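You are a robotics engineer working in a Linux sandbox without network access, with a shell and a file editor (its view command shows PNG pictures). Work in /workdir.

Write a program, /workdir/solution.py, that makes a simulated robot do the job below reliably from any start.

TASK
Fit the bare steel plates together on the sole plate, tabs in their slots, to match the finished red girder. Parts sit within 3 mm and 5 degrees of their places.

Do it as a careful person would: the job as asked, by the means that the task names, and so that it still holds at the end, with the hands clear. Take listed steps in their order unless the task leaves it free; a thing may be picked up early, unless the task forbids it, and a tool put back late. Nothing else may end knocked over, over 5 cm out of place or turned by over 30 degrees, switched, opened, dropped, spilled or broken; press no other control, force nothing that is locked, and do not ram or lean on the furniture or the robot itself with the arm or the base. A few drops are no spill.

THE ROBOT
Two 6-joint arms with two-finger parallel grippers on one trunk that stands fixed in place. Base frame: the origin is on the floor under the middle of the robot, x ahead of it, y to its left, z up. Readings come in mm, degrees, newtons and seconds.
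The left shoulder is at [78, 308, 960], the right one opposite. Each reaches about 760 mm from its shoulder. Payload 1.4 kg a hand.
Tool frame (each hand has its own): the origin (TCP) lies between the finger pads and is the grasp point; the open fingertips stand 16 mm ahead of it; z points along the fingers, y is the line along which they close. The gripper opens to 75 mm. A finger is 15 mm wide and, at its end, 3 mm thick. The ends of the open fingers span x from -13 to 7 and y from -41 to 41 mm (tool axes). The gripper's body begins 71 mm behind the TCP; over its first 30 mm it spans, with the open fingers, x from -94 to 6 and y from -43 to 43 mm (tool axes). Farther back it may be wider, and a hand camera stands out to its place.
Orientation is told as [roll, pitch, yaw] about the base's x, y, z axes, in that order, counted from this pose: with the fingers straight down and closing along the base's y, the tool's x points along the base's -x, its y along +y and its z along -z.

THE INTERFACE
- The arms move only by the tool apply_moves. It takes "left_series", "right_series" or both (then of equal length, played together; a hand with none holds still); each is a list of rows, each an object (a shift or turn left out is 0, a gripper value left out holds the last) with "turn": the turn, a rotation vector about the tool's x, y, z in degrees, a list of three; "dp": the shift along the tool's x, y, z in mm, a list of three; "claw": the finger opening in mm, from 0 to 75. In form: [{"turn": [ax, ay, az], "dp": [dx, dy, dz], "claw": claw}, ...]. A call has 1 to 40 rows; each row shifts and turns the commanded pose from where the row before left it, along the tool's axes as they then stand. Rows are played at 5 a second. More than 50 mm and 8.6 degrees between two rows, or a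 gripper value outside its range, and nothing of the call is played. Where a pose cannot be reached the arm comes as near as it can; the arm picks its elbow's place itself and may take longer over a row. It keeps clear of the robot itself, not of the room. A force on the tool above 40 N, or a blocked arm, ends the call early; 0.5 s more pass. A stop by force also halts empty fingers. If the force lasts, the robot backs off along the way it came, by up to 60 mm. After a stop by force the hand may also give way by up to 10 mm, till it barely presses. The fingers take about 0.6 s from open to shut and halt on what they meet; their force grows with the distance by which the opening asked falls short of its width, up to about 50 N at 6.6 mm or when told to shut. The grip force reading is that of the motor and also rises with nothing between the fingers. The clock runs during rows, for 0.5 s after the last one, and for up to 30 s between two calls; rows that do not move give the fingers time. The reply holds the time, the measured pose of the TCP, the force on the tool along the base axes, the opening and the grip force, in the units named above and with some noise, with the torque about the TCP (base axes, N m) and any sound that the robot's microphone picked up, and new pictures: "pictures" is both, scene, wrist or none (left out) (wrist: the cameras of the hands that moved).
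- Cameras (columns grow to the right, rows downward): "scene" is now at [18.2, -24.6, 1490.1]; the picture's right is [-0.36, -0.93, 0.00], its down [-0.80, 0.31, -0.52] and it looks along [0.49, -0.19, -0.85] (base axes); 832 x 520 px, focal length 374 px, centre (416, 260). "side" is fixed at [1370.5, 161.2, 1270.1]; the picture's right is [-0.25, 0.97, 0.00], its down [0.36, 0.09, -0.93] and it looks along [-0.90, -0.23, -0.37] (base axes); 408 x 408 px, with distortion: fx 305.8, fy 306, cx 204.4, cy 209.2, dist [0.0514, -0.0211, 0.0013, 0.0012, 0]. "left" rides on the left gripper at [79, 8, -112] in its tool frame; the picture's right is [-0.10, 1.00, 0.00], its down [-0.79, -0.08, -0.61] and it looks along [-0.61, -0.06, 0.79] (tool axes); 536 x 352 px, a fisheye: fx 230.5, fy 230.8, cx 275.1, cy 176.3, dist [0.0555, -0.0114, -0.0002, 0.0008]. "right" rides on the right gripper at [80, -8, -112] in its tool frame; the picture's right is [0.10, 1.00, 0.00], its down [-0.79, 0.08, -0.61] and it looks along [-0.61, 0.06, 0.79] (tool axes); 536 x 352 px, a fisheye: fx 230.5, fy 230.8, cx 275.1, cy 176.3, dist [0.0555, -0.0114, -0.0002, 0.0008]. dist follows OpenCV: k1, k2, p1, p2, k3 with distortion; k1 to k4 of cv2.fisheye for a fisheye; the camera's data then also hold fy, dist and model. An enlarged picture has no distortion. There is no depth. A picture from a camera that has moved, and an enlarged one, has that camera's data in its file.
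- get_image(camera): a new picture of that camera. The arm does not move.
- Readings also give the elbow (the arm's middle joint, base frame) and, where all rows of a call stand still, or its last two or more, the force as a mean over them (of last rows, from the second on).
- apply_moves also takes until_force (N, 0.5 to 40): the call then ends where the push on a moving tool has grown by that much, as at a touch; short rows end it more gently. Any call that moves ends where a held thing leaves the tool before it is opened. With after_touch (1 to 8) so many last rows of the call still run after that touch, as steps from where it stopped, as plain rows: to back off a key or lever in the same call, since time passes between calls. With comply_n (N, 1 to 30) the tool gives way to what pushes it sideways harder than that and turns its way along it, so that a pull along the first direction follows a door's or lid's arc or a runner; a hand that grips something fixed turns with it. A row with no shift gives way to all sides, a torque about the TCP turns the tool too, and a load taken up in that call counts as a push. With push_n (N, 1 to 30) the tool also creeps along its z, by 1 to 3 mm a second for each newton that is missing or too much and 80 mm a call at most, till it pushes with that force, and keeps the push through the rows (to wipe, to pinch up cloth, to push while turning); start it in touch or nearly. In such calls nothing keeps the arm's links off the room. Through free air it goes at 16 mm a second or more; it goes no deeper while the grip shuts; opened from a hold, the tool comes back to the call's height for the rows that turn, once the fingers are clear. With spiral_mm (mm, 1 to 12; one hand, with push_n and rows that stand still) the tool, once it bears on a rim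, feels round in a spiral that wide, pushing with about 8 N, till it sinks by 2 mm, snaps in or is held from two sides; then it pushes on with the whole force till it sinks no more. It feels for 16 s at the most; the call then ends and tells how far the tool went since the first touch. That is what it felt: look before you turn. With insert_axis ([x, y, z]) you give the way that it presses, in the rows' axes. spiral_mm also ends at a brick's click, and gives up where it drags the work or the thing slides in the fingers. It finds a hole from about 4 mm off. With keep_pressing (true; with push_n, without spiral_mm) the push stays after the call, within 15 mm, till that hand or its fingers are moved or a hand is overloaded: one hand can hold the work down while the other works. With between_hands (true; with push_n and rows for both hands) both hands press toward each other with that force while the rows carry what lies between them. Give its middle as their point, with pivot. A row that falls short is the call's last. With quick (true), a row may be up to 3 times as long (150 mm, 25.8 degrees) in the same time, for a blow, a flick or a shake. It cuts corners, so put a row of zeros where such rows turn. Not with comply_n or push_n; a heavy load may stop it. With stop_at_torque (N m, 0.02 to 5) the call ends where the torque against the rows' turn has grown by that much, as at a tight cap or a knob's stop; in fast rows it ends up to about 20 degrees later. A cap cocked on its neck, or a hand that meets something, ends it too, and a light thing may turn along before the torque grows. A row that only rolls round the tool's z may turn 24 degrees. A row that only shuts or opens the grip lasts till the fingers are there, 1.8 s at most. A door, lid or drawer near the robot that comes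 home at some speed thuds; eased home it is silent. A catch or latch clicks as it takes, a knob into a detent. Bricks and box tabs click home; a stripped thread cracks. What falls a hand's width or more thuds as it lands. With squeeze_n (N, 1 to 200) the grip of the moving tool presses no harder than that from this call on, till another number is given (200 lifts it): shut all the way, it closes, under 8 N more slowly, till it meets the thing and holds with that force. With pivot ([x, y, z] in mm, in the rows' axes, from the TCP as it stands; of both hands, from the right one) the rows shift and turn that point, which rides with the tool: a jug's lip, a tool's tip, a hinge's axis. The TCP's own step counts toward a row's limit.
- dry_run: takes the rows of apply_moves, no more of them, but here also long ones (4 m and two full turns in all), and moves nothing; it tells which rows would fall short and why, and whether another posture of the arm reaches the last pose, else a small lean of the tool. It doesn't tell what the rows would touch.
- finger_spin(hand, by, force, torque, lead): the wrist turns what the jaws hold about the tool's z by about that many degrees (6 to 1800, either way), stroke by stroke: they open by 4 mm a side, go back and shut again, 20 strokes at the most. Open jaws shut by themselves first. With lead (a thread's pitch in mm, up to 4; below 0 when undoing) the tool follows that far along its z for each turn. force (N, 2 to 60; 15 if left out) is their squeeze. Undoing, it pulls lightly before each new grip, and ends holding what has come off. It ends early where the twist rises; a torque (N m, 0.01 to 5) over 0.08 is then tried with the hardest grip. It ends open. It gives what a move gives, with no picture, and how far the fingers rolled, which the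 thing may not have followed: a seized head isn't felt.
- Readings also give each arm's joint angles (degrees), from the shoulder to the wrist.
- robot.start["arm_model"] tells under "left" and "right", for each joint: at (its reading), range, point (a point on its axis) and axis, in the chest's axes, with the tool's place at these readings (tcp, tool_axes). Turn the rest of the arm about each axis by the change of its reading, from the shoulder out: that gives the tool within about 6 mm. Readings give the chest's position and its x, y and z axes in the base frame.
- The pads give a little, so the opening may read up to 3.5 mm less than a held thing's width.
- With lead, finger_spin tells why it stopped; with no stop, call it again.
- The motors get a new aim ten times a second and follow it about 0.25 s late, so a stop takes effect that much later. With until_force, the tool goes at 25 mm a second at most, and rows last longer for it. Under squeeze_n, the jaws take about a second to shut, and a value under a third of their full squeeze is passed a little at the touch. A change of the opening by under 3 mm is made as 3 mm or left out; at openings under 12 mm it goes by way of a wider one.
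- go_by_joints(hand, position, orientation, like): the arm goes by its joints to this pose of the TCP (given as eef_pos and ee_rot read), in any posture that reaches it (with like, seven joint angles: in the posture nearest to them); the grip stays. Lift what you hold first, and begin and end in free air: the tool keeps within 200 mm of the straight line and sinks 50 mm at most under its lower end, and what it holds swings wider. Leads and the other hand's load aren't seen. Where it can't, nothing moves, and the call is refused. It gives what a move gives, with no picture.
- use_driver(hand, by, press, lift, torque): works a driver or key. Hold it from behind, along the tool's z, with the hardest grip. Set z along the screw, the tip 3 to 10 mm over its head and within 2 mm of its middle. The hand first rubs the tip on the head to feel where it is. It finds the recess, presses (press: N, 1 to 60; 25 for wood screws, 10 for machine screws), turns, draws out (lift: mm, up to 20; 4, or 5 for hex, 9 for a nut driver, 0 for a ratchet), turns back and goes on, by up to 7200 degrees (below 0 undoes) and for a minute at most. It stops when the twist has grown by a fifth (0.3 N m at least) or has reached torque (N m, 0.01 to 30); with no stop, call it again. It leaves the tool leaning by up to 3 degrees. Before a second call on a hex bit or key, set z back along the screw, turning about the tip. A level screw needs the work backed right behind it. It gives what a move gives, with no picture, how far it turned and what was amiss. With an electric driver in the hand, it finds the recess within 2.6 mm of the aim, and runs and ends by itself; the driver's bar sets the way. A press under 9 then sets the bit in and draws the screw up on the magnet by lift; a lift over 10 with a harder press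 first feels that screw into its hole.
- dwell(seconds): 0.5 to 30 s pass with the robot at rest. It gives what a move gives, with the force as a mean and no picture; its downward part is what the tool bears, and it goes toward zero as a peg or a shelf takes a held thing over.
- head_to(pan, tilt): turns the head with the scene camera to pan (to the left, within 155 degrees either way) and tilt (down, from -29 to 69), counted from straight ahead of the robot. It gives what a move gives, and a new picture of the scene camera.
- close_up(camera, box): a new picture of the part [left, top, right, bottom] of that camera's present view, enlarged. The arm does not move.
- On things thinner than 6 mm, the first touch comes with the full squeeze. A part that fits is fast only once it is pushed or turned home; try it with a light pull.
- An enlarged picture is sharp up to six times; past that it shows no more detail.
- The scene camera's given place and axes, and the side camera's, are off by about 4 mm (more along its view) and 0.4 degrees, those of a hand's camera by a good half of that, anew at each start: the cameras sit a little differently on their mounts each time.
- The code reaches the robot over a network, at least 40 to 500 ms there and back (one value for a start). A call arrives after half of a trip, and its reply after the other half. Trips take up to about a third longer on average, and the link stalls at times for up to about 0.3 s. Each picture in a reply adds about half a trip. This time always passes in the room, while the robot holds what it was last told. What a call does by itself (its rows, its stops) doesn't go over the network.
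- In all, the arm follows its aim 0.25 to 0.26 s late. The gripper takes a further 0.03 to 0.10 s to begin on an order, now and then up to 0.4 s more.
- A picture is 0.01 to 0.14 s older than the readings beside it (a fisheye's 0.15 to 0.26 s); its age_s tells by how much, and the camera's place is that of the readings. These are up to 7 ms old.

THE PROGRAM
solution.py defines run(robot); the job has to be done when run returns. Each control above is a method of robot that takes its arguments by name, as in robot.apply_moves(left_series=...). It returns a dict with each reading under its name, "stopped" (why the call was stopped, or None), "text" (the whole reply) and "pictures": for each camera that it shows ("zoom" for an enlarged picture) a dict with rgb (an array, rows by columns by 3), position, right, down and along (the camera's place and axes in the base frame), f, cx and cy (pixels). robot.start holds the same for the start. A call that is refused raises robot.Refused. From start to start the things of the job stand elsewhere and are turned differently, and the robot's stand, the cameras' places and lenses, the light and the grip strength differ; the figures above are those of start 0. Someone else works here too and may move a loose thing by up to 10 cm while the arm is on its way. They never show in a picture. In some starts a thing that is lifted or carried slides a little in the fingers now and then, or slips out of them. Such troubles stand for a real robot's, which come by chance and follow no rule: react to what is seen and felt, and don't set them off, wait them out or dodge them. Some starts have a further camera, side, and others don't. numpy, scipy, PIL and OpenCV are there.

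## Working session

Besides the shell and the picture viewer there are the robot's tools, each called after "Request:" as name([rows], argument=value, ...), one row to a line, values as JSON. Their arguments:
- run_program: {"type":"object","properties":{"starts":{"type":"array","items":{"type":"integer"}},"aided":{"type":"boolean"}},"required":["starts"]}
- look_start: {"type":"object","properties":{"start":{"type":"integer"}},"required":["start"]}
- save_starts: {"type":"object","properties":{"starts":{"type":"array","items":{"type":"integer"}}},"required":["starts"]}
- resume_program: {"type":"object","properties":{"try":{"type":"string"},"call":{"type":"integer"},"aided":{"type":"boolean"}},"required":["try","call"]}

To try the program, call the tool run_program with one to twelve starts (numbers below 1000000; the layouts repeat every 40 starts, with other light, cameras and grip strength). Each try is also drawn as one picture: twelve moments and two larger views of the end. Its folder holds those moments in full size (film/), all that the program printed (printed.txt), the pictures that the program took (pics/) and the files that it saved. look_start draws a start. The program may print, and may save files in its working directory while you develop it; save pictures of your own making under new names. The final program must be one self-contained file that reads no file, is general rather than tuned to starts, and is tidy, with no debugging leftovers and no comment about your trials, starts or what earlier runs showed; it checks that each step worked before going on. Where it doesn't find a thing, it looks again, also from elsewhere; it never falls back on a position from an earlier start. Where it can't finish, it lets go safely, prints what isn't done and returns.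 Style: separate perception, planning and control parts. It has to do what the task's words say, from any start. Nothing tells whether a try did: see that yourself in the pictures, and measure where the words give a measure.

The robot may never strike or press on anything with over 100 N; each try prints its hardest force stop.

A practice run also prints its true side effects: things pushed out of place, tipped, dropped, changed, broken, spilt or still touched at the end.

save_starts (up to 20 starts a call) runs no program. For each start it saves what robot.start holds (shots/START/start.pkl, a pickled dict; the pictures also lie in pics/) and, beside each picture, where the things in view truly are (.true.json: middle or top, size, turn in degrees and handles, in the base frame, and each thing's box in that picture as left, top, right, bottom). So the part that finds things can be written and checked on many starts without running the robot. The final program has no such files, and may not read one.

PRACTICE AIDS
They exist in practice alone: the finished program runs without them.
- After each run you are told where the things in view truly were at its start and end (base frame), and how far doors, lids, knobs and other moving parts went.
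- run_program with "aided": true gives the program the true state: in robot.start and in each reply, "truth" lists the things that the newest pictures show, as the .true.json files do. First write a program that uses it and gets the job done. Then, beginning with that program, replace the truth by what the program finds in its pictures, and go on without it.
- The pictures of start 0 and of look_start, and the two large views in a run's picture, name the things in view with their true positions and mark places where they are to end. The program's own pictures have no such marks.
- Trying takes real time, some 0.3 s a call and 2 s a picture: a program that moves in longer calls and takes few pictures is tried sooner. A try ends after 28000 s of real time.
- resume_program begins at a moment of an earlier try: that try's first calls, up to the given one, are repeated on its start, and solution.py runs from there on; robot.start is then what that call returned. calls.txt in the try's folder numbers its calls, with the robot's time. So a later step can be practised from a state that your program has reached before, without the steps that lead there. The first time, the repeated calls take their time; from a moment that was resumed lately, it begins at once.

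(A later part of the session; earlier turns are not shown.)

```bash
cd /workdir; cat src/30_survey.py src/35_hand_eye.py src/40_kin.py
```

```text
# ---------------------------------------------------------------------------
# Perception: the head camera's survey of the bench
# ---------------------------------------------------------------------------

USUAL_BENCH_HEIGHT = 740.0
HEAD_POSES = [(0, 56), (-18, 52), (18, 52), (0, 66), (0, 44)]
SLIDING = (10, 10, 0.001, 0.001, 0.001, 3)


class Trouble(Exception):
    """A step did not work out."""


class Overview:
    """A picture of the whole bench, with a mask of the things on it that are not yet accounted for."""

    def __init__(self, view, height):
        self.view, self.height = view, height
        red, green, blue = np.log(cv2.GaussianBlur(view.image, (0, 0), 0.7) + 5).transpose(2, 0, 1)
        tint = green - red - np.percentile((green - red) * (green > blue), 92)
        labels = ndimage.label(ndimage.binary_opening((tint > -0.09) & (green > blue - 0.05), iterations=2))[0]
        top = np.argwhere(labels == np.argmax(np.bincount(labels.ravel(), minlength=2)[1:]) + 1)
        self.inside = cv2.erode(view.hull_mask(top[:, ::-1]), np.ones((7, 7))) > 0
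        self.bench = self.inside & (tint > -0.09)
        self.red = tint < -0.6
        self.things = ndimage.binary_fill_holes(self.inside & ~self.bench)
        self.edges = edge_maps(view.image, 1)

    def cells(self, points):
        cells = np.clip(np.round(self.view.project(points)), 0, self.view.size - 1).astype(int)
        return cells[..., 1], cells[..., 0]

    def spots(self, mask, height=0.0):
        """The points of a grid on the bench over which, at this height, the picture shows the mask."""
        grid = lattice((550, 900, 0), 5) + (650, 0, self.height)
        return grid[mask[self.cells(grid + UP * height)]]

    def outline(self):
        return level_hull(self.spots(self.inside))

    def account_for(self, body):
        for prism in body.shape.prisms:
            corners = list(itertools.product(*zip(prism.low - 2, prism.high + 2)))
            self.things &= self.view.hull_mask(self.view.project(apply(body.world @ prism.frame, corners))) == 0

    def stray_steel(self, steel_bodies):
        """The few spots on the bench where most steel shows that belongs to none of these bodies."""
        mask = ndimage.binary_opening(self.inside & steel_mask(self.view.image, self.bench), np.ones((2, 2)))
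        for body in steel_bodies:
            mask &= self.view.hull_mask(self.view.project(body.corners(4))) == 0
        labels = ndimage.label(mask)[0]
        patches = [self.spots(labels == label + 1, 10) for label in np.argsort(-np.bincount(labels.ravel())[1:])[:4]]
        return [patch.mean(0) for patch in patches if len(patch) > 12]

    def find(self, shape, rest, mask):
        """The likeliest pose of a shape that stands on the bench like rest, anywhere in the mask."""
        upper = np.flatnonzero((shape.normals @ rest[2, :3] > 0.7).any(1))
        corners = level_hull(apply(rest, shape.points[upper]))
        upper = upper[::len(upper) // 250 + 1]
        points, tangents = apply(rest, shape.points[upper]), shape.tangents[upper] @ rest[:3, :3].T
        rim = evenly_along(np.vstack([corners, corners[:1]]), 41)
        rim, outward = (rim[1:] + rim[:-1]) / 2, unit(np.cross(np.diff(rim, axis=0), UP))
        spots = self.spots(mask, rim[:, 2].mean())
        best, best_score = None, 0.0
        for yaw in range(0, 180, 3):
            turn = level_pose(0, 0, 0, yaw)
            inner = apply(turn, rim - 6 * outward)
            here = spots[mask[self.cells(spots[:, None] + inner[::5])].mean(1) > 0.8, None]
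            if len(here):
                edge = here + apply(turn, points)
                along = self.view.project(edge + apply(turn, tangents)) - self.view.project(edge)
                scores = (self.edges[(direction_bins(along[..., ::-1] * (-1, 1)), *self.cells(edge))].mean(1)
                          + 0.5 * self.bench[self.cells(here + apply(turn, rim + 10 * outward))].mean(1)
                          - (~mask[self.cells(here + inner)]).mean(1) - 0.5 * (~mask[self.cells(edge)]).mean(1))
                if scores.max() > best_score:
                    best, best_score = pose(here[scores.argmax(), 0]) @ turn @ rest, scores.max()
        return best


class Surveyor:
    """Finds the things on the bench with the head camera."""

    def __init__(self, robot):
        self.robot = robot
        self.camera, self.sole_view = Node(), None

    def overview(self, head_pose, height):
        picture = self.robot.head_to(pan=head_pose[0], tilt=head_pose[1])["pictures"]["scene"]
        self.camera = Node(local=self.camera.local, parent=Node(local=camera_pose(picture)))
        return Overview(View(picture, self.camera), height)

    def enlarged(self, box):
        return View(self.robot.close_up(camera="scene", box=box)["pictures"]["zoom"], self.camera)

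    def close_view(self, overview, body, headroom):
        """An enlarged picture of the body and of the room over it."""
        box = overview.view.box_around(body.corners(22, headroom))
        if box is None:
            raise Trouble(f"the {body.shape.name} is not in sight")
        return self.enlarged(box)

    def survey(self):
        """Finds everything, looking again from other head poses if need be."""
        for head_pose in HEAD_POSES:
            try:
                return self.scene_in(self.overview(head_pose, USUAL_BENCH_HEIGHT))
            except Trouble as trouble:
                print(f"Looking again: {trouble}.")
        raise Trouble("the things for the job were not all found")

    def scene_in(self, overview):
        bench = Node(local=pose(UP * overview.height))
        found, views = {}, {}
        for shape in (SAMPLE, SOLE, PLATE_RACK, CLEAT_RACK, FLANGE, WEB_RACK):
            rest = pose(UP * (BEARER.high[2] if shape is FLANGE else 0))
            place = overview.find(shape, rest, overview.red if shape is SAMPLE else overview.things)
            if place is None:
                raise Trouble(f"the {shape.name} is not in sight")
            found[shape] = body = Node(shape, inverse(bench.local) @ place, bench)
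            overview.account_for(body)
            views[shape] = view = self.close_view(overview, body, 50)
            search([view], [body], [body], body, poses(lattice((8, 8, 0, 0, 0, 4), 1)))
            Fit([view], [body], [body], {body: SLIDING}, (5, 3, 2))
        bodies = list(found.values())
        doubts = {body: SLIDING for body in bodies}
        doubts |= {bench: (1e-3, 1e-3, 10, 1e-4, 1e-4, 1e-4), self.camera: (4, 4, 6, 0.4, 0.4, 0.4)}
        Fit(views.values(), bodies, bodies, doubts, (4, 3, 2))

        plates = [plate for shape in STOCK for plate in self.stock_of(found[shape], views[shape])]
        fit = Fit(views.values(), bodies + plates, bodies + plates, {}, (2,))
        DBG(*['%.2f'%fit.support([b]) for b in bodies+plates])
        for body in bodies + plates:
            if fit.support([body]) < GOOD_SUPPORT:
                raise Trouble(f"the {body.shape.name} is not clearly seen")

        flange, view = found[FLANGE], views[FLANGE]
        bearer = Node(BEARER, raised(flange.local, -BEARER.high[2]), bench)
        view.mask_out(flange.corners(1.5))
        for _ in range(2):
            search([view], [bearer], [bearer], bearer, poses(lattice((24, 24, 0, 0, 0, 10), 1)))
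        Fit([view], [bearer], [bearer, *bodies], {bearer: SLIDING}, (4, 3, 2))
        for body in (*bodies, bearer):
            body.hang_on(None)
        flange.hang_on(bearer)
        overview.height = bench.local[2, 3]
        fixtures = [found[shape] for shape in (*STOCK, SAMPLE)] + [bearer]
        return Scene(overview.outline(), found[SOLE], fixtures, plates + [flange])

    @staticmethod
    def stock_of(rack, view):
        """Tells which plate stands in each of the rack's slots, and which way round."""
        def trial(shape, place):
            plate = Node(shape, place, rack)
            search([view], [plate], [rack, plate], plate, poses(lattice((10, 1, 0, 0, 0, 0), 1)))
            fit = Fit([view], [plate], [rack, plate], {plate: (3, 1, 0.01, 2, 0.01, 1)}, (3, 2))
            return fit.support(), plate

        slots, shapes = STOCK[rack.shape]
        trials = [{shape: max((trial(shape, slot @ level_pose(0, 0, 0, yaw)) for yaw in (0, 180)[:1 + (shape is GUSSET)]),
                              key=lambda result: result[0]) for shape in set(shapes)} for slot in slots]
        DBG(*['/'.join('%.2f'%t[s][0] for s in sorted(t,key=lambda s:s.name)) for t in trials])
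        rows, columns = linear_sum_assignment([[-results[shape][0] for shape in shapes] for results in trials])
        return [trials[row][shapes[column]][1] for row, column in zip(rows, columns)]

    def update(self, scene, plates, side_views):
        """Finds the sole plate and these plates anew, and gives those that are not found.

        side_views gives the other cameras' views of some points.
        """
        missing = [scene.sole, *plates]
        for head_pose in HEAD_POSES[:3]:
            overview = self.overview(head_pose, scene.bench_height)
            Fit([overview.view], scene.fixtures, scene.bodies(), {self.camera: (0.5, 0.5, 0.5, 0.2, 0.2, 0.2)}, (3, 2))
            if scene.sole in missing and self.find_sole(overview, scene):
                missing.remove(scene.sole)
            views = {}
            for plate in [plate for plate in plates if plate in missing]:
                support = plate.parent or plate
                if support not in views:
                    views[support] = self.close_view(overview, support, 120 if support is scene.sole else 50)
                if self.confirm(views[support], plate, scene):
                    missing.remove(plate)
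            for plate in [plate for plate in plates if plate in missing]:
                if self.find_plate(overview, plate, scene.without(missing), side_views):
                    missing.remove(plate)
            if not missing:
                break
        return missing

    @staticmethod
    def fit_near(view, body, scene, doubt):
        group = scene.landmarks(body)
        search([view], group, scene.bodies(), body, poses(lattice((10, 10, 0, 0, 0, 6), 1)))
        return Fit([view], group, scene.bodies(), {body: doubt}, (5, 3, 2)).support()

    def confirm(self, view, plate, scene):
        """Fits a plate near where it is thought to be, and leaves it as it was if it is not there."""
        before = plate.local
        support = self.fit_near(view, plate, scene, (3, 3, 0.5, 2, 1, 3))
        DBG('   confirm',plate.shape.name,offset(before,plate.local),'%.2f'%support)
        moved = travel(before, plate.local) > 3
        if support < (CLEAR_SUPPORT if moved else SURE_SUPPORT) or (moved and tilt_of(before) > 15):
            plate.local = before
        return plate.local is not before

    def find_sole(self, overview, scene):
        """Looks for the sole plate near where it was, and all over the bench unless it is clearly there."""
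        def fitted(place):
            sole.local = min(equivalents(SOLE, place), key=lambda variant: travel(before, variant))
            view = self.close_view(overview, sole, 120)
            return self.fit_near(view, sole, scene, SLIDING), sole.local, view

        sole, before = scene.sole, scene.sole.local
        trials = [(0.48, before, self.sole_view), fitted(before)]
        if trials[-1][0] < CLEAR_SUPPORT:
            for body in scene.bodies(*scene.landmarks(sole)):
                overview.account_for(body)
            place = overview.find(SOLE, np.eye(4), overview.things)
            trials += [fitted(guess) for guess in (sole.local, place) if guess is not None]
        _, sole.local, self.sole_view = max(trials, key=lambda trial: trial[0])
        DBG('   confirm sole',offset(before,sole.local),*['%.2f'%t[0] for t in trials[1:]])
        return sole.local is not before

    def find_plate(self, overview, plate, scene, side_views):
        """Looks for a plate around where it was lost, and then wherever steel is not accounted for."""
        spots = [scene.lost_at.get(plate, plate.world)[:3, 3], plate.world[:3, 3],
                 *overview.stray_steel(scene.bodies(*scene.fixtures)), scene.sole.world[:3, 3]]
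        best, searched = (SURE_SUPPORT, None), []
        for x, y, _ in spots:
            region = lattice((150, 150, 50), (150, 150, 50)) + (x, y, scene.bench_height + 50)
            box = overview.view.box_around(region)
            if box and best[0] < CLEAR_SUPPORT and all(np.hypot(x - a, y - b) > 70 for a, b in searched):
                searched.append((x, y))
                views = [self.enlarged(box), *side_views(region)]
                best = max(best, hunt(views, plate.shape, scene, region), key=lambda result: result[0])
        if best[1] is not None:
            scene.put(plate, best[1])
        return best[1] is not None


# ---------------------------------------------------------------------------
# Perception: the hand cameras
# ---------------------------------------------------------------------------

FINGER_BOX = [185, 70, 365, 250]
LOAD_BOX = [195, 20, 355, 180]


def calibrate_mount(view, opening):
    """Shifts a hand camera on its mount until the fingertips are where it sees them."""
    fingers = [Node(fingertips(opening), parent=view.camera.parent)]
    given = view.camera.local
    search([view], fingers, [], view.camera, poses(lattice((6, 7, 7, 0, 0, 0), 1)), spread=3)
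    fit = Fit([view], fingers, [], {view.camera: (3, 3, 3, 0.05, 0.05, 0.2)}, (8, 5, 3, 2), {view.camera: given})
    return fit.support()


def mask_fingers(view, opening):
    tool, half = view.camera.parent.world, opening / 2
    for side in (1, -1):
        for corners in ([(7, -1, 16), (7, 4.5, 16), (-26, -1, 0), (7, 9.5, -12)],
                        [(-26, -1, 0), (7, 9.5, -12), (-94, -2, -50), (7, 30, -46), (7, 30, -70), (7, -2, -70)]):
            view.mask_out(apply(tool, (np.array(corners) + (0, half, 0)) * (1, side, 1)))
    view.mask_out(apply(tool, [(6, y, z) for y in (-50, 50) for z in (-62, -140)]))


def mask_other_hand(view, tool, opening):
    spheres = hand_spheres(opening)
    for part in (spheres[spheres[:, 0] < 10], spheres[spheres[:, 0] > 10]):
        box = part[:, None, :3] + (part[:, None, 3:] + 1) * np.vstack([np.eye(3), -np.eye(3)])
        view.mask_out(apply(tool, box.reshape(-1, 3)))


def locate_hand(view, bodies, doubt, support=None):
    """Moves the hand's frame, and a loose support a little, to where the hand's camera sees the bodies.

    doubt holds the standard deviations of the hand's twist. Gives whether the picture
    bears the result out; if not, the frames are left as they were.
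    """
    hand, mount = view.camera.parent, view.camera.local
    still = [body for body in bodies if not body.rides_on(hand)]
    near = [body for body in still if support is None or body.rides_on(support)]
    doubts = {hand: doubt} | ({support: (0.5, 0.5, 0.05, 1e-3, 1e-3, 0.15)} if support else {})
    expected = {node: node.local for node in doubts}
    swing = 1 + max(doubt[3:])
    turns = still, (0, 0, 0, swing, swing, swing), (1, 1, 1, 0.7, 0.7, 1.4), 2
    shifts = near, (12, 12, 12, 0, 0, 0), (1.2, 1.2, 2, 1, 1, 1), 1
    far_shifts = still, (12, 12, 12, 0, 0, 0), 2, 3
    both = still, (8, 8, 8, swing, swing, swing), (8, 8, 8, 1.5, 1.5, 3), 4
    stages = [[], [shifts], [turns], [shifts], [far_shifts], [shifts], [both, turns], [shifts]]
    fewest = 1 if max(doubt[:3]) < 3.5 else 6
    best_rating, best = GOOD_SUPPORT, expected
    for stage, searches in enumerate(stages):
        if stage >= fewest and best_rating > SURE_SUPPORT:
            break
        refining = searches == [shifts]
        restore(expected | ({hand: hand.local} if refining else {}))
        for guides, spans, steps, spread in searches:
            search([view], guides, bodies, hand, mount @ poses(lattice(spans, steps)) @ inverse(mount), spread)
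        fit = Fit([view], still, bodies, doubts, (4, 3, 2) if refining else (6, 4, 3, 2), expected)
        DBG(view.n,'  look',wrapped(desc(hand.local)-desc(expected[hand])),offset(expected[support],support.local)[[0,1,2,5]] if support else '','%.2f %.2f'%(fit.support(),fit.support(near)),int(fit.count()),int(fit.count(near)))
        say = fit.count(near) / (fit.count(near) + 90)  # a support that is mostly hidden has little say
        ratings = [fit.support(), say * fit.support(near) + (1 - say) * fit.support()]
        if min(ratings) > GOOD_SUPPORT and np.mean(ratings) > best_rating:
            best_rating, best = np.mean(ratings), {node: node.local for node in doubts}
    restore(best)
    return best is not expected


def locate_load(views, plate, bodies, margin):
    """Finds how a plate sits in the fingers, and gives the views' mean support.

    It slides most easily along the fingers; a large move is believed only if it raises the support by the margin.
    """
    def fitted(guess):
        pads.local = guess
        fit = Fit(views, [plate], bodies, {pads: (0.2, 1, 4, 1, 0.4, 1)}, (5, 3, 2))
        supports = [fit.support(view=view) for view in views]
        mean = np.average(supports, weights=[min(fit.count(view=view), 120) + 1 for view in views])
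        moved = np.linalg.norm(offset(before, pads.local) / (4, 2, 15, 8, 4, 8))
        return mean - margin * min(moved, 1), mean, min(supports), pads.local

    views = [view for view in views if Fit([view], [plate], bodies, {}, (2,)).count() > 25]
    if not views:
        return 0.0
    before = pose((0, 0, 8))
    pads = Node(local=before, parent=plate.parent)
    plate.hang_on(pads)
    best = max((fitted(raised(before, slide)) for slide in (0, 4, 8)), key=FIRST)
    for guides in [views] + [[view] for view in views[::-1]]:
        if best[2] < 0.5:
            pads.local = before
            for span, step, spread in ((21, 1.5, 3), (3, 0.5, 2)):
                search(guides, [plate], bodies, pads, poses(lattice((span, 0, span, 0, span, 0), step)), spread)
            best = max(best, fitted(pads.local), key=FIRST)
    _, support, _, pads.local = best
    DBG('   inhand',offset(before,pads.local),'%.2f %.2f'%best[1:3],len(views))
    plate.hang_on(pads.parent)
    return support


# ---------------------------------------------------------------------------
# Planning: kinematics
# ---------------------------------------------------------------------------

MOVING_JOINTS = [0, 1, 3, 4, 5, 6]
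ELBOW_CLEARANCE = 160.0  # from the axis of the trunk


class Kinematics:
    """One arm: a base turn, three parallel joints, a wrist swing and a roll."""

    def __init__(self, start, side):
        model = start["arm_model"][side]
        chest = np.eye(4)
        chest[:3, :3], chest[:3, 3] = np.array(start["chest axes"]).T, start["chest position"]
        self.at = np.array(model["at"], float)[MOVING_JOINTS]
        self.limits = np.array(model["range"], float)[MOVING_JOINTS]
        self.points = apply(chest, np.array(model["point"])[MOVING_JOINTS])
        self.axes = unit(np.array(model["axis"])[MOVING_JOINTS] @ chest[:3, :3].T)
        turn = Rotation.from_matrix(np.array(model["tool_axes"]).T).as_rotvec(degrees=True)
        self.tool = chest @ pose(model["tcp"], turn)
        wrist = self.points[5] + self.axes[5] * ((self.points[4] - self.points[5]) @ self.axes[5])
        self.wrist = apply(inverse(self.tool), wrist)
        self.base = np.r_[self.points[0, :2], self.points[1, 2]]
        self.shoulder = np.linalg.norm(self.points[1] - self.base)
        self.upper, self.fore, self.link = np.linalg.norm(np.diff([*self.points[1:4], wrist], axis=0), axis=1)
        swing_axis = np.cross(wrist - self.points[3], self.axes[1])
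        self.signs = np.sign([self.axes[0, 2], 1, 1, 1, self.axes[4] @ swing_axis, self.axes[5] @ self.tool[:3, 2]])
        self.zero = self.at - self.signs * self.angles(self.tool)[0]
        self.limits[2, 0] = self.zero[2] + 8
        self.limits[3] += (5, -5)

    def angles(self, tools):
        """Geometric joint angles with the elbow up, and the reach that is left in millimetres."""
        ahead = tools[..., :3, 2]
        wrist = tools[..., :3, 3] + tools[..., :3, :3] @ self.wrist - self.base
        radial = unit(wrist * (1, 1, 0))
        normal = np.cross(UP, radial)
        swing = (ahead * normal).sum(-1)
        link = unit(ahead - swing[..., None] * normal)
        target = wrist - self.link * link
        out, up = (target * radial).sum(-1) - self.shoulder, target[..., 2]
        span = np.hypot(out, up)
        bend = np.arccos(np.clip((span ** 2 - self.upper ** 2 - self.fore ** 2) / (2 * self.upper * self.fore), -1, 1))
        lean = np.arctan2(out, up) - np.arctan2(self.fore * np.sin(bend), self.upper + self.fore * np.cos(bend))
        pitch = np.pi - np.arctan2((link * radial).sum(-1), -link[..., 2]) - lean - bend
        back = np.cross(normal, link)
        roll = np.arctan2(-(back * tools[..., :3, 1]).sum(-1), (back * tools[..., :3, 0]).sum(-1))
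        angles = [np.arctan2(radial[..., 1], radial[..., 0]), lean, bend, pitch, np.arcsin(np.clip(swing, -1, 1)), roll]
        return np.degrees(np.stack(angles, -1)), self.upper + self.fore - span

    def joints(self, tools):
        return self.zero + self.signs * self.angles(tools)[0]

    def slack(self, tools, offsets=0.0):
        """Roughly how far the tool could still move before the arm is straight, at a limit or at the trunk."""
        angles, spare = self.angles(tools)
        joints = self.zero + self.signs * angles - offsets
        lowest, highest = joints + np.minimum(offsets, 0), joints + np.maximum(offsets, 0)
        room = np.minimum(lowest - self.limits[:, 0], self.limits[:, 1] - highest)
        inward, out = np.radians(joints[..., 0]), self.shoulder + self.upper * np.sin(np.radians(joints[..., 1]))
        elbow = np.hypot(self.base[0] + out * np.cos(inward), abs(self.base[1]) - out * np.sin(inward))
        return np.min([(room * (3, 3, 1.5, 2.5, 2, 2)).min(-1), spare, 2 * (elbow - ELBOW_CLEARANCE)], axis=0)

    def forward(self, joints):
        """The tool's pose, and its twist in tool axes for a degree of each joint."""
        moved, lines = np.eye(4), []
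        for point, axis, angle in zip(self.points, self.axes, joints - self.at):
            lines.append((apply(moved, point), moved[:3, :3] @ axis))
            moved = moved @ pose(point, axis * angle) @ pose(-point)
        tool = moved @ self.tool
        columns = [np.r_[np.radians(np.cross(axis, tool[:3, 3] - point)) @ tool[:3, :3], axis @ tool[:3, :3]]
                   for point, axis in lines]
        return tool, np.array(columns).T


class Calibration:
    """A Kalman filter for where the tool truly is at given joint readings.

    Its state is a lasting offset for each joint, a shift of the arm's base, a twist
    of the tool, and a passing offset for each joint that fades as the arm moves on.
    """

    SPREAD = np.r_[(1.5, 1.5, 1.5, 2.5, 2.5, 2.5), (8, 8, 6), (1.5, 1.5, 1.5, 0.4, 0.4, 0.4),
                   (0.2, 0.15, 0.15, 0.3, 0.3, 0.3)]
    NOISE = np.diag([0.2, 0.2, 0.2, 0.05, 0.05, 0.05]) ** 2

    def __init__(self, kinematics):
        self.kinematics = kinematics
        self.state, self.covariance = np.zeros(len(self.SPREAD)), np.diag(self.SPREAD ** 2)
        self.last_joints = np.zeros(6)

    @property
    def offsets(self):
        return self.state[:6] + self.state[15:]

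    def ideal(self, tools):
        return pose(-self.state[6:9]) @ tools @ inverse(pose(self.state[9:12], self.state[12:15]))

    def joints(self, tools):
        return self.kinematics.joints(self.ideal(tools)) - self.offsets

    def slack(self, tools):
        return self.kinematics.slack(self.ideal(tools), self.offsets)

    def tool(self, joints):
        ideal = self.kinematics.forward(joints + self.offsets)[0]
        return pose(self.state[6:9]) @ ideal @ pose(self.state[9:12], self.state[12:15])

    def design(self, joints):
        tool, jacobian = self.kinematics.forward(joints + self.offsets)
        return np.hstack([jacobian, np.vstack([tool[:3, :3].T, np.zeros((3, 3))]), np.eye(6), jacobian])

    def predict(self, joints):
        """Moves on to these readings, and gives the tool's likely pose and the standard deviations of its twist."""
        kept = np.r_[np.ones(15), np.full(6, np.exp(-0.05 - np.linalg.norm(joints - self.last_joints) / 40))]
        self.state, self.last_joints = self.state * kept, joints
        self.covariance = self.covariance * np.outer(kept, kept) + np.diag(self.SPREAD ** 2 * (1 - kept ** 2))
        design = self.design(joints)
        return self.tool(joints), np.sqrt(np.diag(design @ self.covariance @ design.T))

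    def learn(self, seen):
        design = self.design(self.last_joints)
        gain = self.covariance @ design.T @ np.linalg.inv(design @ self.covariance @ design.T + self.NOISE)
        for _ in range(2):
            self.state += gain @ offset(self.tool(self.last_joints), seen)
        self.covariance -= gain @ design @ self.covariance
```

```bash
cd /workdir; cat src/50_plan.py
```

```text
# ---------------------------------------------------------------------------
# Planning: clearance and routes
# ---------------------------------------------------------------------------

FINGER_HEIGHTS = [-71, -52, -44, -28, -10, 0, 16]
FINGER_BACK = [-94, -94, -72, -42, -29, -22, -5]
FINGER_THICKNESS = [25, 25, 25, 15, 7.5, 6, 3]
PAD = np.array([(x, 0, z) for z in range(15, -4, -2) for x in range(5, -14, -2)
                if x >= np.interp(z, FINGER_HEIGHTS, FINGER_BACK)])


def hand_spheres(opening, load=None):
    """Spheres (x, y, z, radius) in the tool frame that outline the fingers, the body, the camera and a load."""
    spheres = []
    for z in (16, 12, 8, 4, 0, -5, -10, -16, -22, -28, -36, -44, -52, -62):
        back, thickness = np.interp(z, FINGER_HEIGHTS, FINGER_BACK), np.interp(z, FINGER_HEIGHTS, FINGER_THICKNESS)
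        spheres += [(x, side * (opening / 2 + depth), z, 0 if z > -30 else 2) for side in (-1, 1)
                    for depth in (0, thickness) for x in np.linspace(back, 6, min(9, int(3 - back / 7)))]
    spheres += [(x, y, -86, 17) for x in np.linspace(-80, -8, 5) for y in np.linspace(-29, 29, 4)]
    spheres += [(-44, 0, z, 40) for z in (-125, -160, -195)]
    spheres += [(x, 0, -115, radius) for x, radius in ((15, 18), (45, 18), (84, 27))]
    if load:
        spheres += [(*point, 0) for point in apply(load.local, load.shape.outline)]
    return np.array(spheres, float)


class HandShape:
    """A hand as an obstacle for the other one."""

    def __init__(self, opening):
        self.spheres = hand_spheres(opening)
        self.tree = cKDTree(self.spheres[:, :3])
        self.low, self.high = self.tree.mins, self.tree.maxes

    def distance(self, points):
        lengths, index = self.tree.query(points, 3)
        return (lengths - self.spheres[index, 3]).min(-1) - 2


@functools.cache
def hand_shape(opening):
    return HandShape(opening)


def gaps(points, bodies, reach=70.0):
    """Each point's distance from the nearest of the bodies, up to reach."""
    result = np.full(points.shape[:-1], reach)
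    for body in bodies:
        local = apply(inverse(body.world), points)
        near = ((local > body.shape.low - reach) & (local < body.shape.high + reach)).all(-1)
        if near.any():
            result[near] = np.minimum(result[near], body.shape.distance(local[near]))
    return result


def clearance(tools, spheres, bodies, floor=-np.inf):
    """For each pose, the smallest gap between the spheres that ride on it and the bodies or the floor."""
    tools = np.asarray(tools)
    centres = spheres[:, :3] @ np.swapaxes(tools[..., :3, :3], -1, -2) + tools[..., None, :3, 3]
    return (np.minimum(gaps(centres, bodies), centres[..., 2] - floor) - spheres[:, 3]).min(-1)


class FloorPlan:
    """How much room each point of the bench has from the bench's edge and from the footprints of some bodies."""

    CORNER = np.array([0, -1000])

    def __init__(self, outline, bodies):
        free = np.zeros((2000, 1300), np.uint8)
        footprints = [level_hull(apply(body.world, body.shape.points)) for body in bodies]
        for polygon in (outline, *footprints):
            cv2.fillConvexPoly(free, np.round(polygon[:, :2] - self.CORNER).astype(np.int32), int(polygon is outline))
        self.field = cv2.distanceTransform(free, cv2.DIST_L2, 5)

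    def room(self, places, points):
        """For each pose, the least room that any of the points riding on it has."""
        flat = points @ np.swapaxes(places[..., :2, :3], -1, -2) + (places[..., None, :2, 3] - self.CORNER + 0.5)
        cells = np.clip(flat, 0, np.array(self.field.shape[::-1]) - 1).astype(int)
        return self.field[cells[..., 1], cells[..., 0]].min(-1)


def travel(start, end):
    """The length of a move, with a degree counted as four millimetres."""
    return float(np.linalg.norm(offset(start, end) * (1, 1, 1, 4, 4, 4)))


def drawn_back(calibration, tool, height, distance):
    """The pose that is so much higher than the tool and so much nearer to the arm's base."""
    return pose(UP * height + distance * unit((calibration.kinematics.base - tool[:3, 3]) * (1, 1, 0))) @ tool


def above(calibration, tool, height, slack=8):
    """A pose at this height over the tool, as nearly plumb as the arm's reach allows with so much slack."""
    distances = np.arange(0, 90, 3)
    slacks = calibration.slack(np.array([drawn_back(calibration, tool, height, distance) for distance in distances]))
    merits = np.minimum(slacks, slack) + 5 * np.minimum(slacks, 0) - 0.15 * distances
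    return drawn_back(calibration, tool, height, distances[merits.argmax()])


def plan_route(calibration, start, goal, spheres, bodies, floor):
    """Joint readings whose straight connections lead from start to goal with the most room."""
    def stations(tool):
        backs = [drawn_back(calibration, tool, height, distance) for height, distance
                 in ((0, 0), (30, 0), (70, 10), (25, 50), (60, 60), (110, 60), (110, 130), (160, 150))]
        return [calibration.joints(back) for back in backs if back is backs[0] or calibration.slack(back) > 5]

    def cost(first, second):
        length = travel(calibration.tool(first), calibration.tool(second))
        tools = [calibration.tool(joints) for joints in np.linspace(first, second, int(length / 18) + 3)[1:-1]]
        room = clearance(tools, spheres, bodies, floor)
        return length * np.mean(1 + (np.maximum(30 - room, 0) / 8) ** 3 + 500 * (room < 2))

    exits, entries = stations(start), stations(goal)
    exits = [(cost(exits[0], joints), joints) for joints in exits]
    entries = [(cost(joints, entries[0]), joints) for joints in entries]
    best_cost, best = np.inf, None
    for (leaving, first), (arriving, second) in itertools.product(exits[::-1], entries[::-1]):
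        if leaving + arriving + travel(calibration.tool(first), calibration.tool(second)) < best_cost:
            total = leaving + arriving + cost(first, second)
            if total < best_cost:
                best_cost, best = total, [first, second, entries[0][1]]
    return best


# ---------------------------------------------------------------------------
# Planning: grasps, and which arm carries which plate
# ---------------------------------------------------------------------------

HALF_TURN = level_pose(0, 0, 0, 180)
IMPOSSIBLE = 1000.0
REGRASP_COST = 10.0
HAND_OVER_COST = 25.0
RACK_LIFT = 28.0
PLUMB_LIFT = {WEB: 18, STIFFENER: 70, FLANGE: 15, END_PLATE: 40, CLEAT: 15, GUSSET: 24}
FLAT_PINCHES = {  # the middle (x, z), the angle of the closing line from z, the width and the opening
    WEB: [(x, 41, 0, 64, 75) for x in (-9, 9)],
    STIFFENER: [(x, 31.7, 0, 63.4, 75) for x in (-20, -14, 14, 20)],
    END_PLATE: [(0, 49.85, angle, 63.6, 68) for angle in (-57.4, 57.4)],
    CLEAT: [(0, z, 90, 56, 75) for z in (18, 30)] + [(x, 28.7, 0, 57.4, 75) for x in (-16, 16)],
    GUSSET: [(x, 23, 0, 46, 64) for x in (11, 29)],
    FLANGE: []}


class Grasp:
    """A pose of the tool in a plate's frame, with the width that it grips and how far it opens for that.

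    The hand leaves the plate along way, and its fingers are clear of it after depth.
    """

    def __init__(self, tool, width, opening, depth, cost=0.0, way=UP):
        self.tool, self.width, self.opening, self.depth, self.cost, self.way = tool, width, opening, depth, cost, way
        self.by_faces = width == GAUGE

    def hover(self, gap):
        return pose(self.way * (self.depth + gap)) @ self.tool


def fingertips_at(point, yaw, tilt):
    """The tool pose with the fingertips at the point, the camera facing yaw and the fingers tilted that way."""
    return level_pose(*point, yaw) @ pose(turn=(0, -tilt, 0)) @ FINGERS_DOWN @ pose((0, 0, -16))


def pinch_cost(shape, tool, levers=(1, 1, 1)):
    """A cost for how little of the pads lies on a plate's faces, and how far from its middle along these axes."""
    touch, plate = apply(tool, PAD), shape.prisms[0]
    touch = touch[plate.outline_distance(apply(inverse(plate.frame), touch)) < 0]
    cover = len(touch) / len(PAD)
    if cover <= 0.35:
        return IMPOSSIBLE
    return 8 * (1 - cover) ** 2 + NEWTONS[shape] * np.linalg.norm((touch.mean(0) - shape.middle) * levers) / 100


def face_grasps(shape):
    """Pinches of an upright plate by its faces."""
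    top, opening = shape.high[2], 18 if shape is GUSSET else 28
    for yaw, tilt, x in itertools.product((0, 180), range(0, 61, 10), range(-41, 42, 2)):
        for depth in {min(reach, top - RAIL_HEIGHT - 1 - tilt / 10) for reach in (24, 40)}:
            tool = fingertips_at((x, 0, top - depth), yaw, tilt)
            cost = pinch_cost(shape, tool, (1, 0, 0)) + ((tilt - 20) / 25) ** 2 + (40 - depth) / 16
            if cost < IMPOSSIBLE:
                yield Grasp(tool, GAUGE, opening, depth, cost)


def notch_grasps():
    """Pinches of the web by a tooth, with the fingers in two of its notches."""
    for x, side, tilt in itertools.product((-30, 30), (-1, 1), (20, 30, 40)):
        yield Grasp(fingertips_at((x, 2 * side, 60), 90 * side, tilt), 53, 56, 18, 3 + ((tilt - 25) / 25) ** 2)


def edge_grasps():
    """Pinches of the flange across its width."""
    for x, yaw, tilt in itertools.product(range(-44, 45, 4), (0, 180), range(0, 51, 10)):
        yield Grasp(fingertips_at((x, 0, -6), yaw, tilt), 58, 75, 12, abs(x) / 20 + ((tilt - 10) / 25) ** 2)
    for yaw, tilt in itertools.product((0, 180), (0, 20, 38)):
        yield Grasp(fingertips_at((0, 0, tilt / 9), yaw, tilt), 58, 75, 6, 6)


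def rim_grasps(shape):
    """Pinches of a plate by its faces, from all around its outline."""
    middle = pose(shape.middle, twist(shape.frames[0])[3:]) @ inverse(UPRIGHT)
    for angle, yaw, x in itertools.product(range(0, 360, 20), (0, 180), range(-36, 37, 8)):
        frame = middle @ pose(turn=(0, angle, 0))
        outline = apply(inverse(frame), shape.outline)
        tool = frame @ fingertips_at((x, 0, outline[np.abs(outline[:, 0] - x) < 28, 2].max() - 26), yaw, 25)
        if (cost := pinch_cost(shape, tool)) < IMPOSSIBLE:
            yield Grasp(tool, GAUGE, 22, 26, cost, frame[:3, 2])


def flat_grasps(shape):
    """Pinches of a lying plate by two of its edges; an end plate is too wide for that, and is taken by two holes."""
    by_holes = shape is END_PLATE
    tilts = (5, 8) if by_holes else (0, 15, 30, 45)
    for pinch, face, yaw, tilt in itertools.product(FLAT_PINCHES[shape], (90, -90), (0, 180), tilts):
        x, z, angle, width, opening = pinch
        frame = pose((x, 0, z), (0, angle, 0)) @ pose(turn=(face, 0, 0)) @ level_pose(0, 0, -GAUGE / 2, yaw)
        tools = [frame @ fingertips_at((tilt / 8 - 1.5 + shift, 0, tilt / 10), 0, tilt)
                 for shift in sorted(range(-8, 9), key=abs)]
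        clear = (clearance(tools, hand_spheres(opening), [Node(shape)]) > 0.5) | by_holes
        if clear.any():
            yield Grasp(tools[clear.argmax()], width, opening, GAUGE, 2 + abs(x) / 20 + (tilt / 30) ** 2, frame[:3, 2])


@functools.cache
def rescue_grasps(shape):
    """The grasps that pick up a fallen plate, but do not serve to fit it."""
    return [*rim_grasps(shape), *flat_grasps(shape)]


@functools.cache
def grasps_of(shape):
    if shape is FLANGE:
        return list(edge_grasps())
    return list(face_grasps(shape)) + (list(notch_grasps()) if shape is WEB else [])


def equivalents(shape, place):
    """The poses in which a plate of this shape fills the place."""
    return [place] if shape is GUSSET else [place, place @ HALF_TURN]


def nearest_equivalent(plate, place):
    return min(equivalents(plate.shape, place), key=lambda variant: travel(variant, plate.local))


def is_seated(plate, place):
    """Whether a plate's foot is down in the slots of a place, however it leans."""
    miss = np.abs(offset(nearest_equivalent(plate, place), plate.local))
    return max(miss[:2]) < 4 and miss[2] < 2.5 and max(miss[3:]) < 12


def is_true(plate, place):
    """Whether a plate's middle and turn are well within the tolerance of a place."""
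    error = inverse(nearest_equivalent(plate, place)) @ plate.local
    shift = apply(error, plate.shape.middle) - plate.shape.middle
    return np.linalg.norm(shift) < 2.2 and np.linalg.norm(twist(error)[3:]) < 3.2


def reach_costs(calibration, tools, lift):
    slack = np.minimum(calibration.slack(tools), calibration.slack(raised(tools, lift)))
    return np.where(slack < 2, IMPOSSIBLE - 10 * slack, (np.maximum(24 - slack, 0) / 9) ** 2 + 2 * np.maximum(7 - slack, 0))


def crowding_costs(grasps, place, bodies, floor):
    """For each grasp of a plate at this place, a cost for how near the open hand comes to other things."""
    room = np.zeros(len(grasps))
    for width, opening in {(grasp.width, grasp.opening) for grasp in grasps}:
        index = [i for i, grasp in enumerate(grasps) if (grasp.width, grasp.opening) == (width, opening)]
        shut = hand_spheres(width)
        spheres = np.vstack([hand_spheres(opening), shut[shut[:, 2] > 5]])
        room[index] = clearance([place @ grasps[i].tool for i in index], spheres, bodies, floor)
    return np.where(room < 2.4, IMPOSSIBLE, (np.maximum(8 - room, 0) / 3.5) ** 2)


def go_together(grasp, regrasp):
    """Whether a hand can come to a regrasp while the other one holds the plate by a grasp."""
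    tools = [regrasp.tool, regrasp.hover(-regrasp.depth / 2), regrasp.hover(0)]
    hands = [Node(hand_shape(opening), grasp.tool) for opening in (grasp.width, grasp.opening)]
    return all(clearance(tool, hand_shape(regrasp.opening).spheres, hands) > 6 for tool in tools)


class Transfer:
    """One carry: an arm takes a plate by a grasp to a target.

    That is a frame on a support or on the bench, or in the air if the other hand takes over by a regrasp.
    """

    def __init__(self, plate, side, grasp, target, regrasp=None):
        self.plate, self.side, self.grasp, self.target, self.regrasp = plate, side, grasp, target, regrasp


class TransferPlanner:
    """Chooses plates, arms and grasps that work both where a plate is and where it has to go."""

    def __init__(self, scene, calibrations):
        self.scene, self.calibrations = scene, calibrations

    def costs(self, plate, grasps, place, lift):
        """For each arm, the cost of each grasp of the plate when it stands at this world pose."""
        tools = place @ np.array([grasp.tool for grasp in grasps])
        crowding = crowding_costs(grasps, place, self.scene.bodies(plate), self.scene.bench_height)
        lifts = [max(lift, grasp.depth - 4) for grasp in grasps]
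        return np.array([reach_costs(calibration, tools, lifts) + crowding for calibration in self.calibrations.values()])

    def pick_costs(self, plate, grasps):
        return self.costs(plate, grasps, raised(plate.world, 4), RACK_LIFT - 4) + [grasp.cost for grasp in grasps]

    def place_costs(self, plate, grasps, place):
        return np.array([self.costs(plate, grasps, self.scene.sole.world @ variant, PLUMB_LIFT[plate.shape])
                         for variant in equivalents(plate.shape, place)])

    def cheapest(self, plate, grasps, costs, support, places):
        """The carry for the least of the costs, which are indexed by place, arm and grasp."""
        place, arm, grasp = np.unravel_index(costs.argmin(), costs.shape)
        return Transfer(plate, list(self.calibrations)[arm], grasps[grasp], Node(None, places[place], support))

    def next_transfer(self, plates, places):
        """The carry that best serves the first of the places, when these like plates have to fill them all."""
        plates = [plate for plate in plates if plate.parent is None] or plates
        grasps = grasps_of(plates[0].shape)
        picks = [self.pick_costs(plate, grasps) for plate in plates]
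        drops = [self.place_costs(plates[0], grasps, place) for place in places[:len(plates)]]
        table = [[min((pick + drop).min(), pick.min() + drop.min() + REGRASP_COST) for pick in picks] for drop in drops]
        table[0] = np.multiply(table[0], 1.05)
        chosen = linear_sum_assignment(table)[1][0]
        plate, rescue = plates[chosen], None
        if picks[chosen].min() > HAND_OVER_COST and plate.parent is None:
            others = rescue_grasps(plate.shape)
            rescue = self.hand_over(plate, others, self.pick_costs(plate, others), places[0])
        return rescue or self.carry(plate, grasps, picks[chosen], drops[0], places[0])

    def onward_transfer(self, plate, side, grasp, place):
        """The best carry for a plate that is in the hand already."""
        grasps = [Grasp(inverse(plate.local), grasp.width, grasp.opening, grasp.depth)]
        pick = np.array([[0 if arm == side else IMPOSSIBLE] for arm in self.calibrations])
        rescue = self.hand_over(plate, grasps, pick, place) if grasp in rescue_grasps(plate.shape) else None
        return rescue or self.carry(plate, grasps, pick, self.place_costs(plate, grasps, place), place)

    def adjustment(self, plate, place):
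        """The best way to straighten a plate in its place, or None if no hand gets at it."""
        grasps = grasps_of(plate.shape)
        costs = self.costs(plate, grasps, raised(plate.world, 2), 10) + [grasp.cost for grasp in grasps]
        if costs.min() >= IMPOSSIBLE:
            return None
        return self.cheapest(plate, grasps, costs[None], self.scene.sole, [nearest_equivalent(plate, place)])

    def parking_spot(self, plate, side, grasp):
        """A pose on the bench where the hand that holds a plate can leave it."""
        spots = self.free_spots(plate)
        tools = spots @ inverse(plate.local)
        costs = reach_costs(self.calibrations[side], tools, RACK_LIFT)
        best = np.argsort(costs + np.linalg.norm(spots[:, :3, 3] - plate.world[:3, 3], axis=1) / 100)[:100]
        return spots[best[clearance(tools[best], hand_spheres(grasp.opening), self.scene.bodies(plate)).argmax()]]

    def carry(self, plate, grasps, pick, drop, place):
        """The carry to the place, or to the bench if another grasp serves the place much better."""
        direct = (pick + drop).min()
        if direct > pick.min() + REGRASP_COST:
            stopover = self.stopover(plate, grasps, pick, place, min(direct, IMPOSSIBLE))
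            if stopover:
                return stopover
        if direct < IMPOSSIBLE:
            return self.cheapest(plate, grasps, pick + drop, self.scene.sole, equivalents(plate.shape, place))
        rescue = self.hand_over(plate, grasps, pick, place)
        if rescue is None:
            raise Trouble(f"no hand can bring the {plate.shape.name} to its place")
        return rescue

    def free_spots(self, plate):
        """Poses on the bench where the plate can stand on its edge with room around it."""
        twists = lattice((300, 600, 0, 0, 0, 180), (30, 30, 1, 1, 1, 30)) + (450, 0, self.scene.bench_height, 0, 0, 0)
        spots = poses(twists[twists[:, 5] < 180])
        foot = np.linspace(plate.shape.low, plate.shape.high, 5) * (1, 0, 0)
        return spots[FloorPlan(self.scene.outline, self.scene.bodies(plate)).room(spots, foot) > 21 + plate.shape.high[1]]

    def stopover(self, plate, grasps, pick, place, to_beat):
        """A carry to a spot on the bench where the plate can be taken by a grasp that suits its place."""
        regrasps = grasps_of(plate.shape)
        drop = self.place_costs(plate, regrasps, place).min(0) + [grasp.cost for grasp in regrasps]
        if pick.min() + drop.min() + REGRASP_COST >= to_beat:
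            return None
        spots = self.free_spots(plate)
        estimate = np.linalg.norm(spots[:, :3, 3] - self.scene.sole.world[:3, 3], axis=1) / 300
        for choice, costs in ((grasps, pick), (regrasps, drop)):
            by_arm = []
            for row, calibration in zip(costs, self.calibrations.values()):
                by_arm += [row[i] + reach_costs(calibration, spots @ choice[i].tool, RACK_LIFT) for i in np.argsort(row)[:60:2]]
            estimate += np.min(by_arm, axis=0)
        best = None
        for rank, spot in enumerate(spots[np.argsort(estimate)[:150:3]]):
            if best and rank > 8:
                break
            leaving = pick + self.costs(plate, grasps, spot, RACK_LIFT)
            total = leaving.min() + (drop + self.costs(plate, regrasps, spot, RACK_LIFT)).min() + REGRASP_COST
            if total < to_beat:
                to_beat, best = total, self.cheapest(plate, grasps, leaving[None], None, [spot])
        return best

    def meeting_costs(self, side, tools):
        """Costs for poses in which a hand meets the other one: it has to come from above and from its own side."""
        calibration = self.calibrations[side]
        inward = -tools[:, 1, 2] * np.sign(calibration.kinematics.base[1])
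        return (2 * reach_costs(calibration, tools, 30) + 4 * (1 + tools[:, 2, 2]) ** 2
                + 30 * np.maximum(0.35 - inward, 0) ** 2)

    def hand_over(self, plate, grasps, pick, place):
        """A carry to where the other hand can take the plate by a grasp that suits its place, or None."""
        scene, regrasps = self.scene, grasps_of(plate.shape)
        drop = self.place_costs(plate, regrasps, place).min(0)
        onward = np.minimum(drop, drop.min() + REGRASP_COST) + [grasp.cost for grasp in regrasps]
        turns = Rotation.from_euler("zxy", lattice((180, 75, 45), (20, 15, 15)) - (0, 0, 30), True).as_rotvec(True)
        spots = lattice((70, 90, 40), (70, 90, 40)) + (400, 0, scene.bench_height + 160)
        meetings = poses(np.array([np.r_[spot, turn] for spot in spots for turn in turns])) @ FINGERS_DOWN
        best, best_cost = None, IMPOSSIBLE
        for (giver, taker), picks, onwards in zip(itertools.permutations(self.calibrations), pick, onward[::-1]):
            giving = self.meeting_costs(giver, meetings) + (meetings[:, 2, 3] - scene.bench_height) / 100
            tools, giving = meetings[giving < giving.min() + 5], giving[giving < giving.min() + 5]
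            for rank, i in enumerate(np.argsort(picks)[:30]):
                if picks[i] + onwards.min() + giving.min() >= best_cost or (best and rank > 7):
                    break
                for j in itertools.islice((j for j in np.argsort(onwards) if go_together(grasps[i], regrasps[j])), 0, 36, 3):
                    places = tools @ inverse(grasps[i].tool)
                    costs = picks[i] + onwards[j] + giving + self.meeting_costs(taker, places @ regrasps[j].tool)
                    index = np.argsort(costs)[:40]
                    for grasp in (grasps[i], regrasps[j]):
                        spheres = hand_spheres(grasp.opening, Node(plate.shape, inverse(grasp.tool)))[::-2]
                        index = index[costs[index] < best_cost]
                        index = index[clearance(places[index] @ grasp.tool, spheres, scene.bodies(plate), scene.bench_height) > 27]
                    if len(index):
                        best_cost = costs[index[0]]
                        best = Transfer(plate, giver, grasps[i], Node(local=places[index[0]]), regrasps[j])
        DBG('   hand-over cost',best_cost,pick.min(1))
        return best
```

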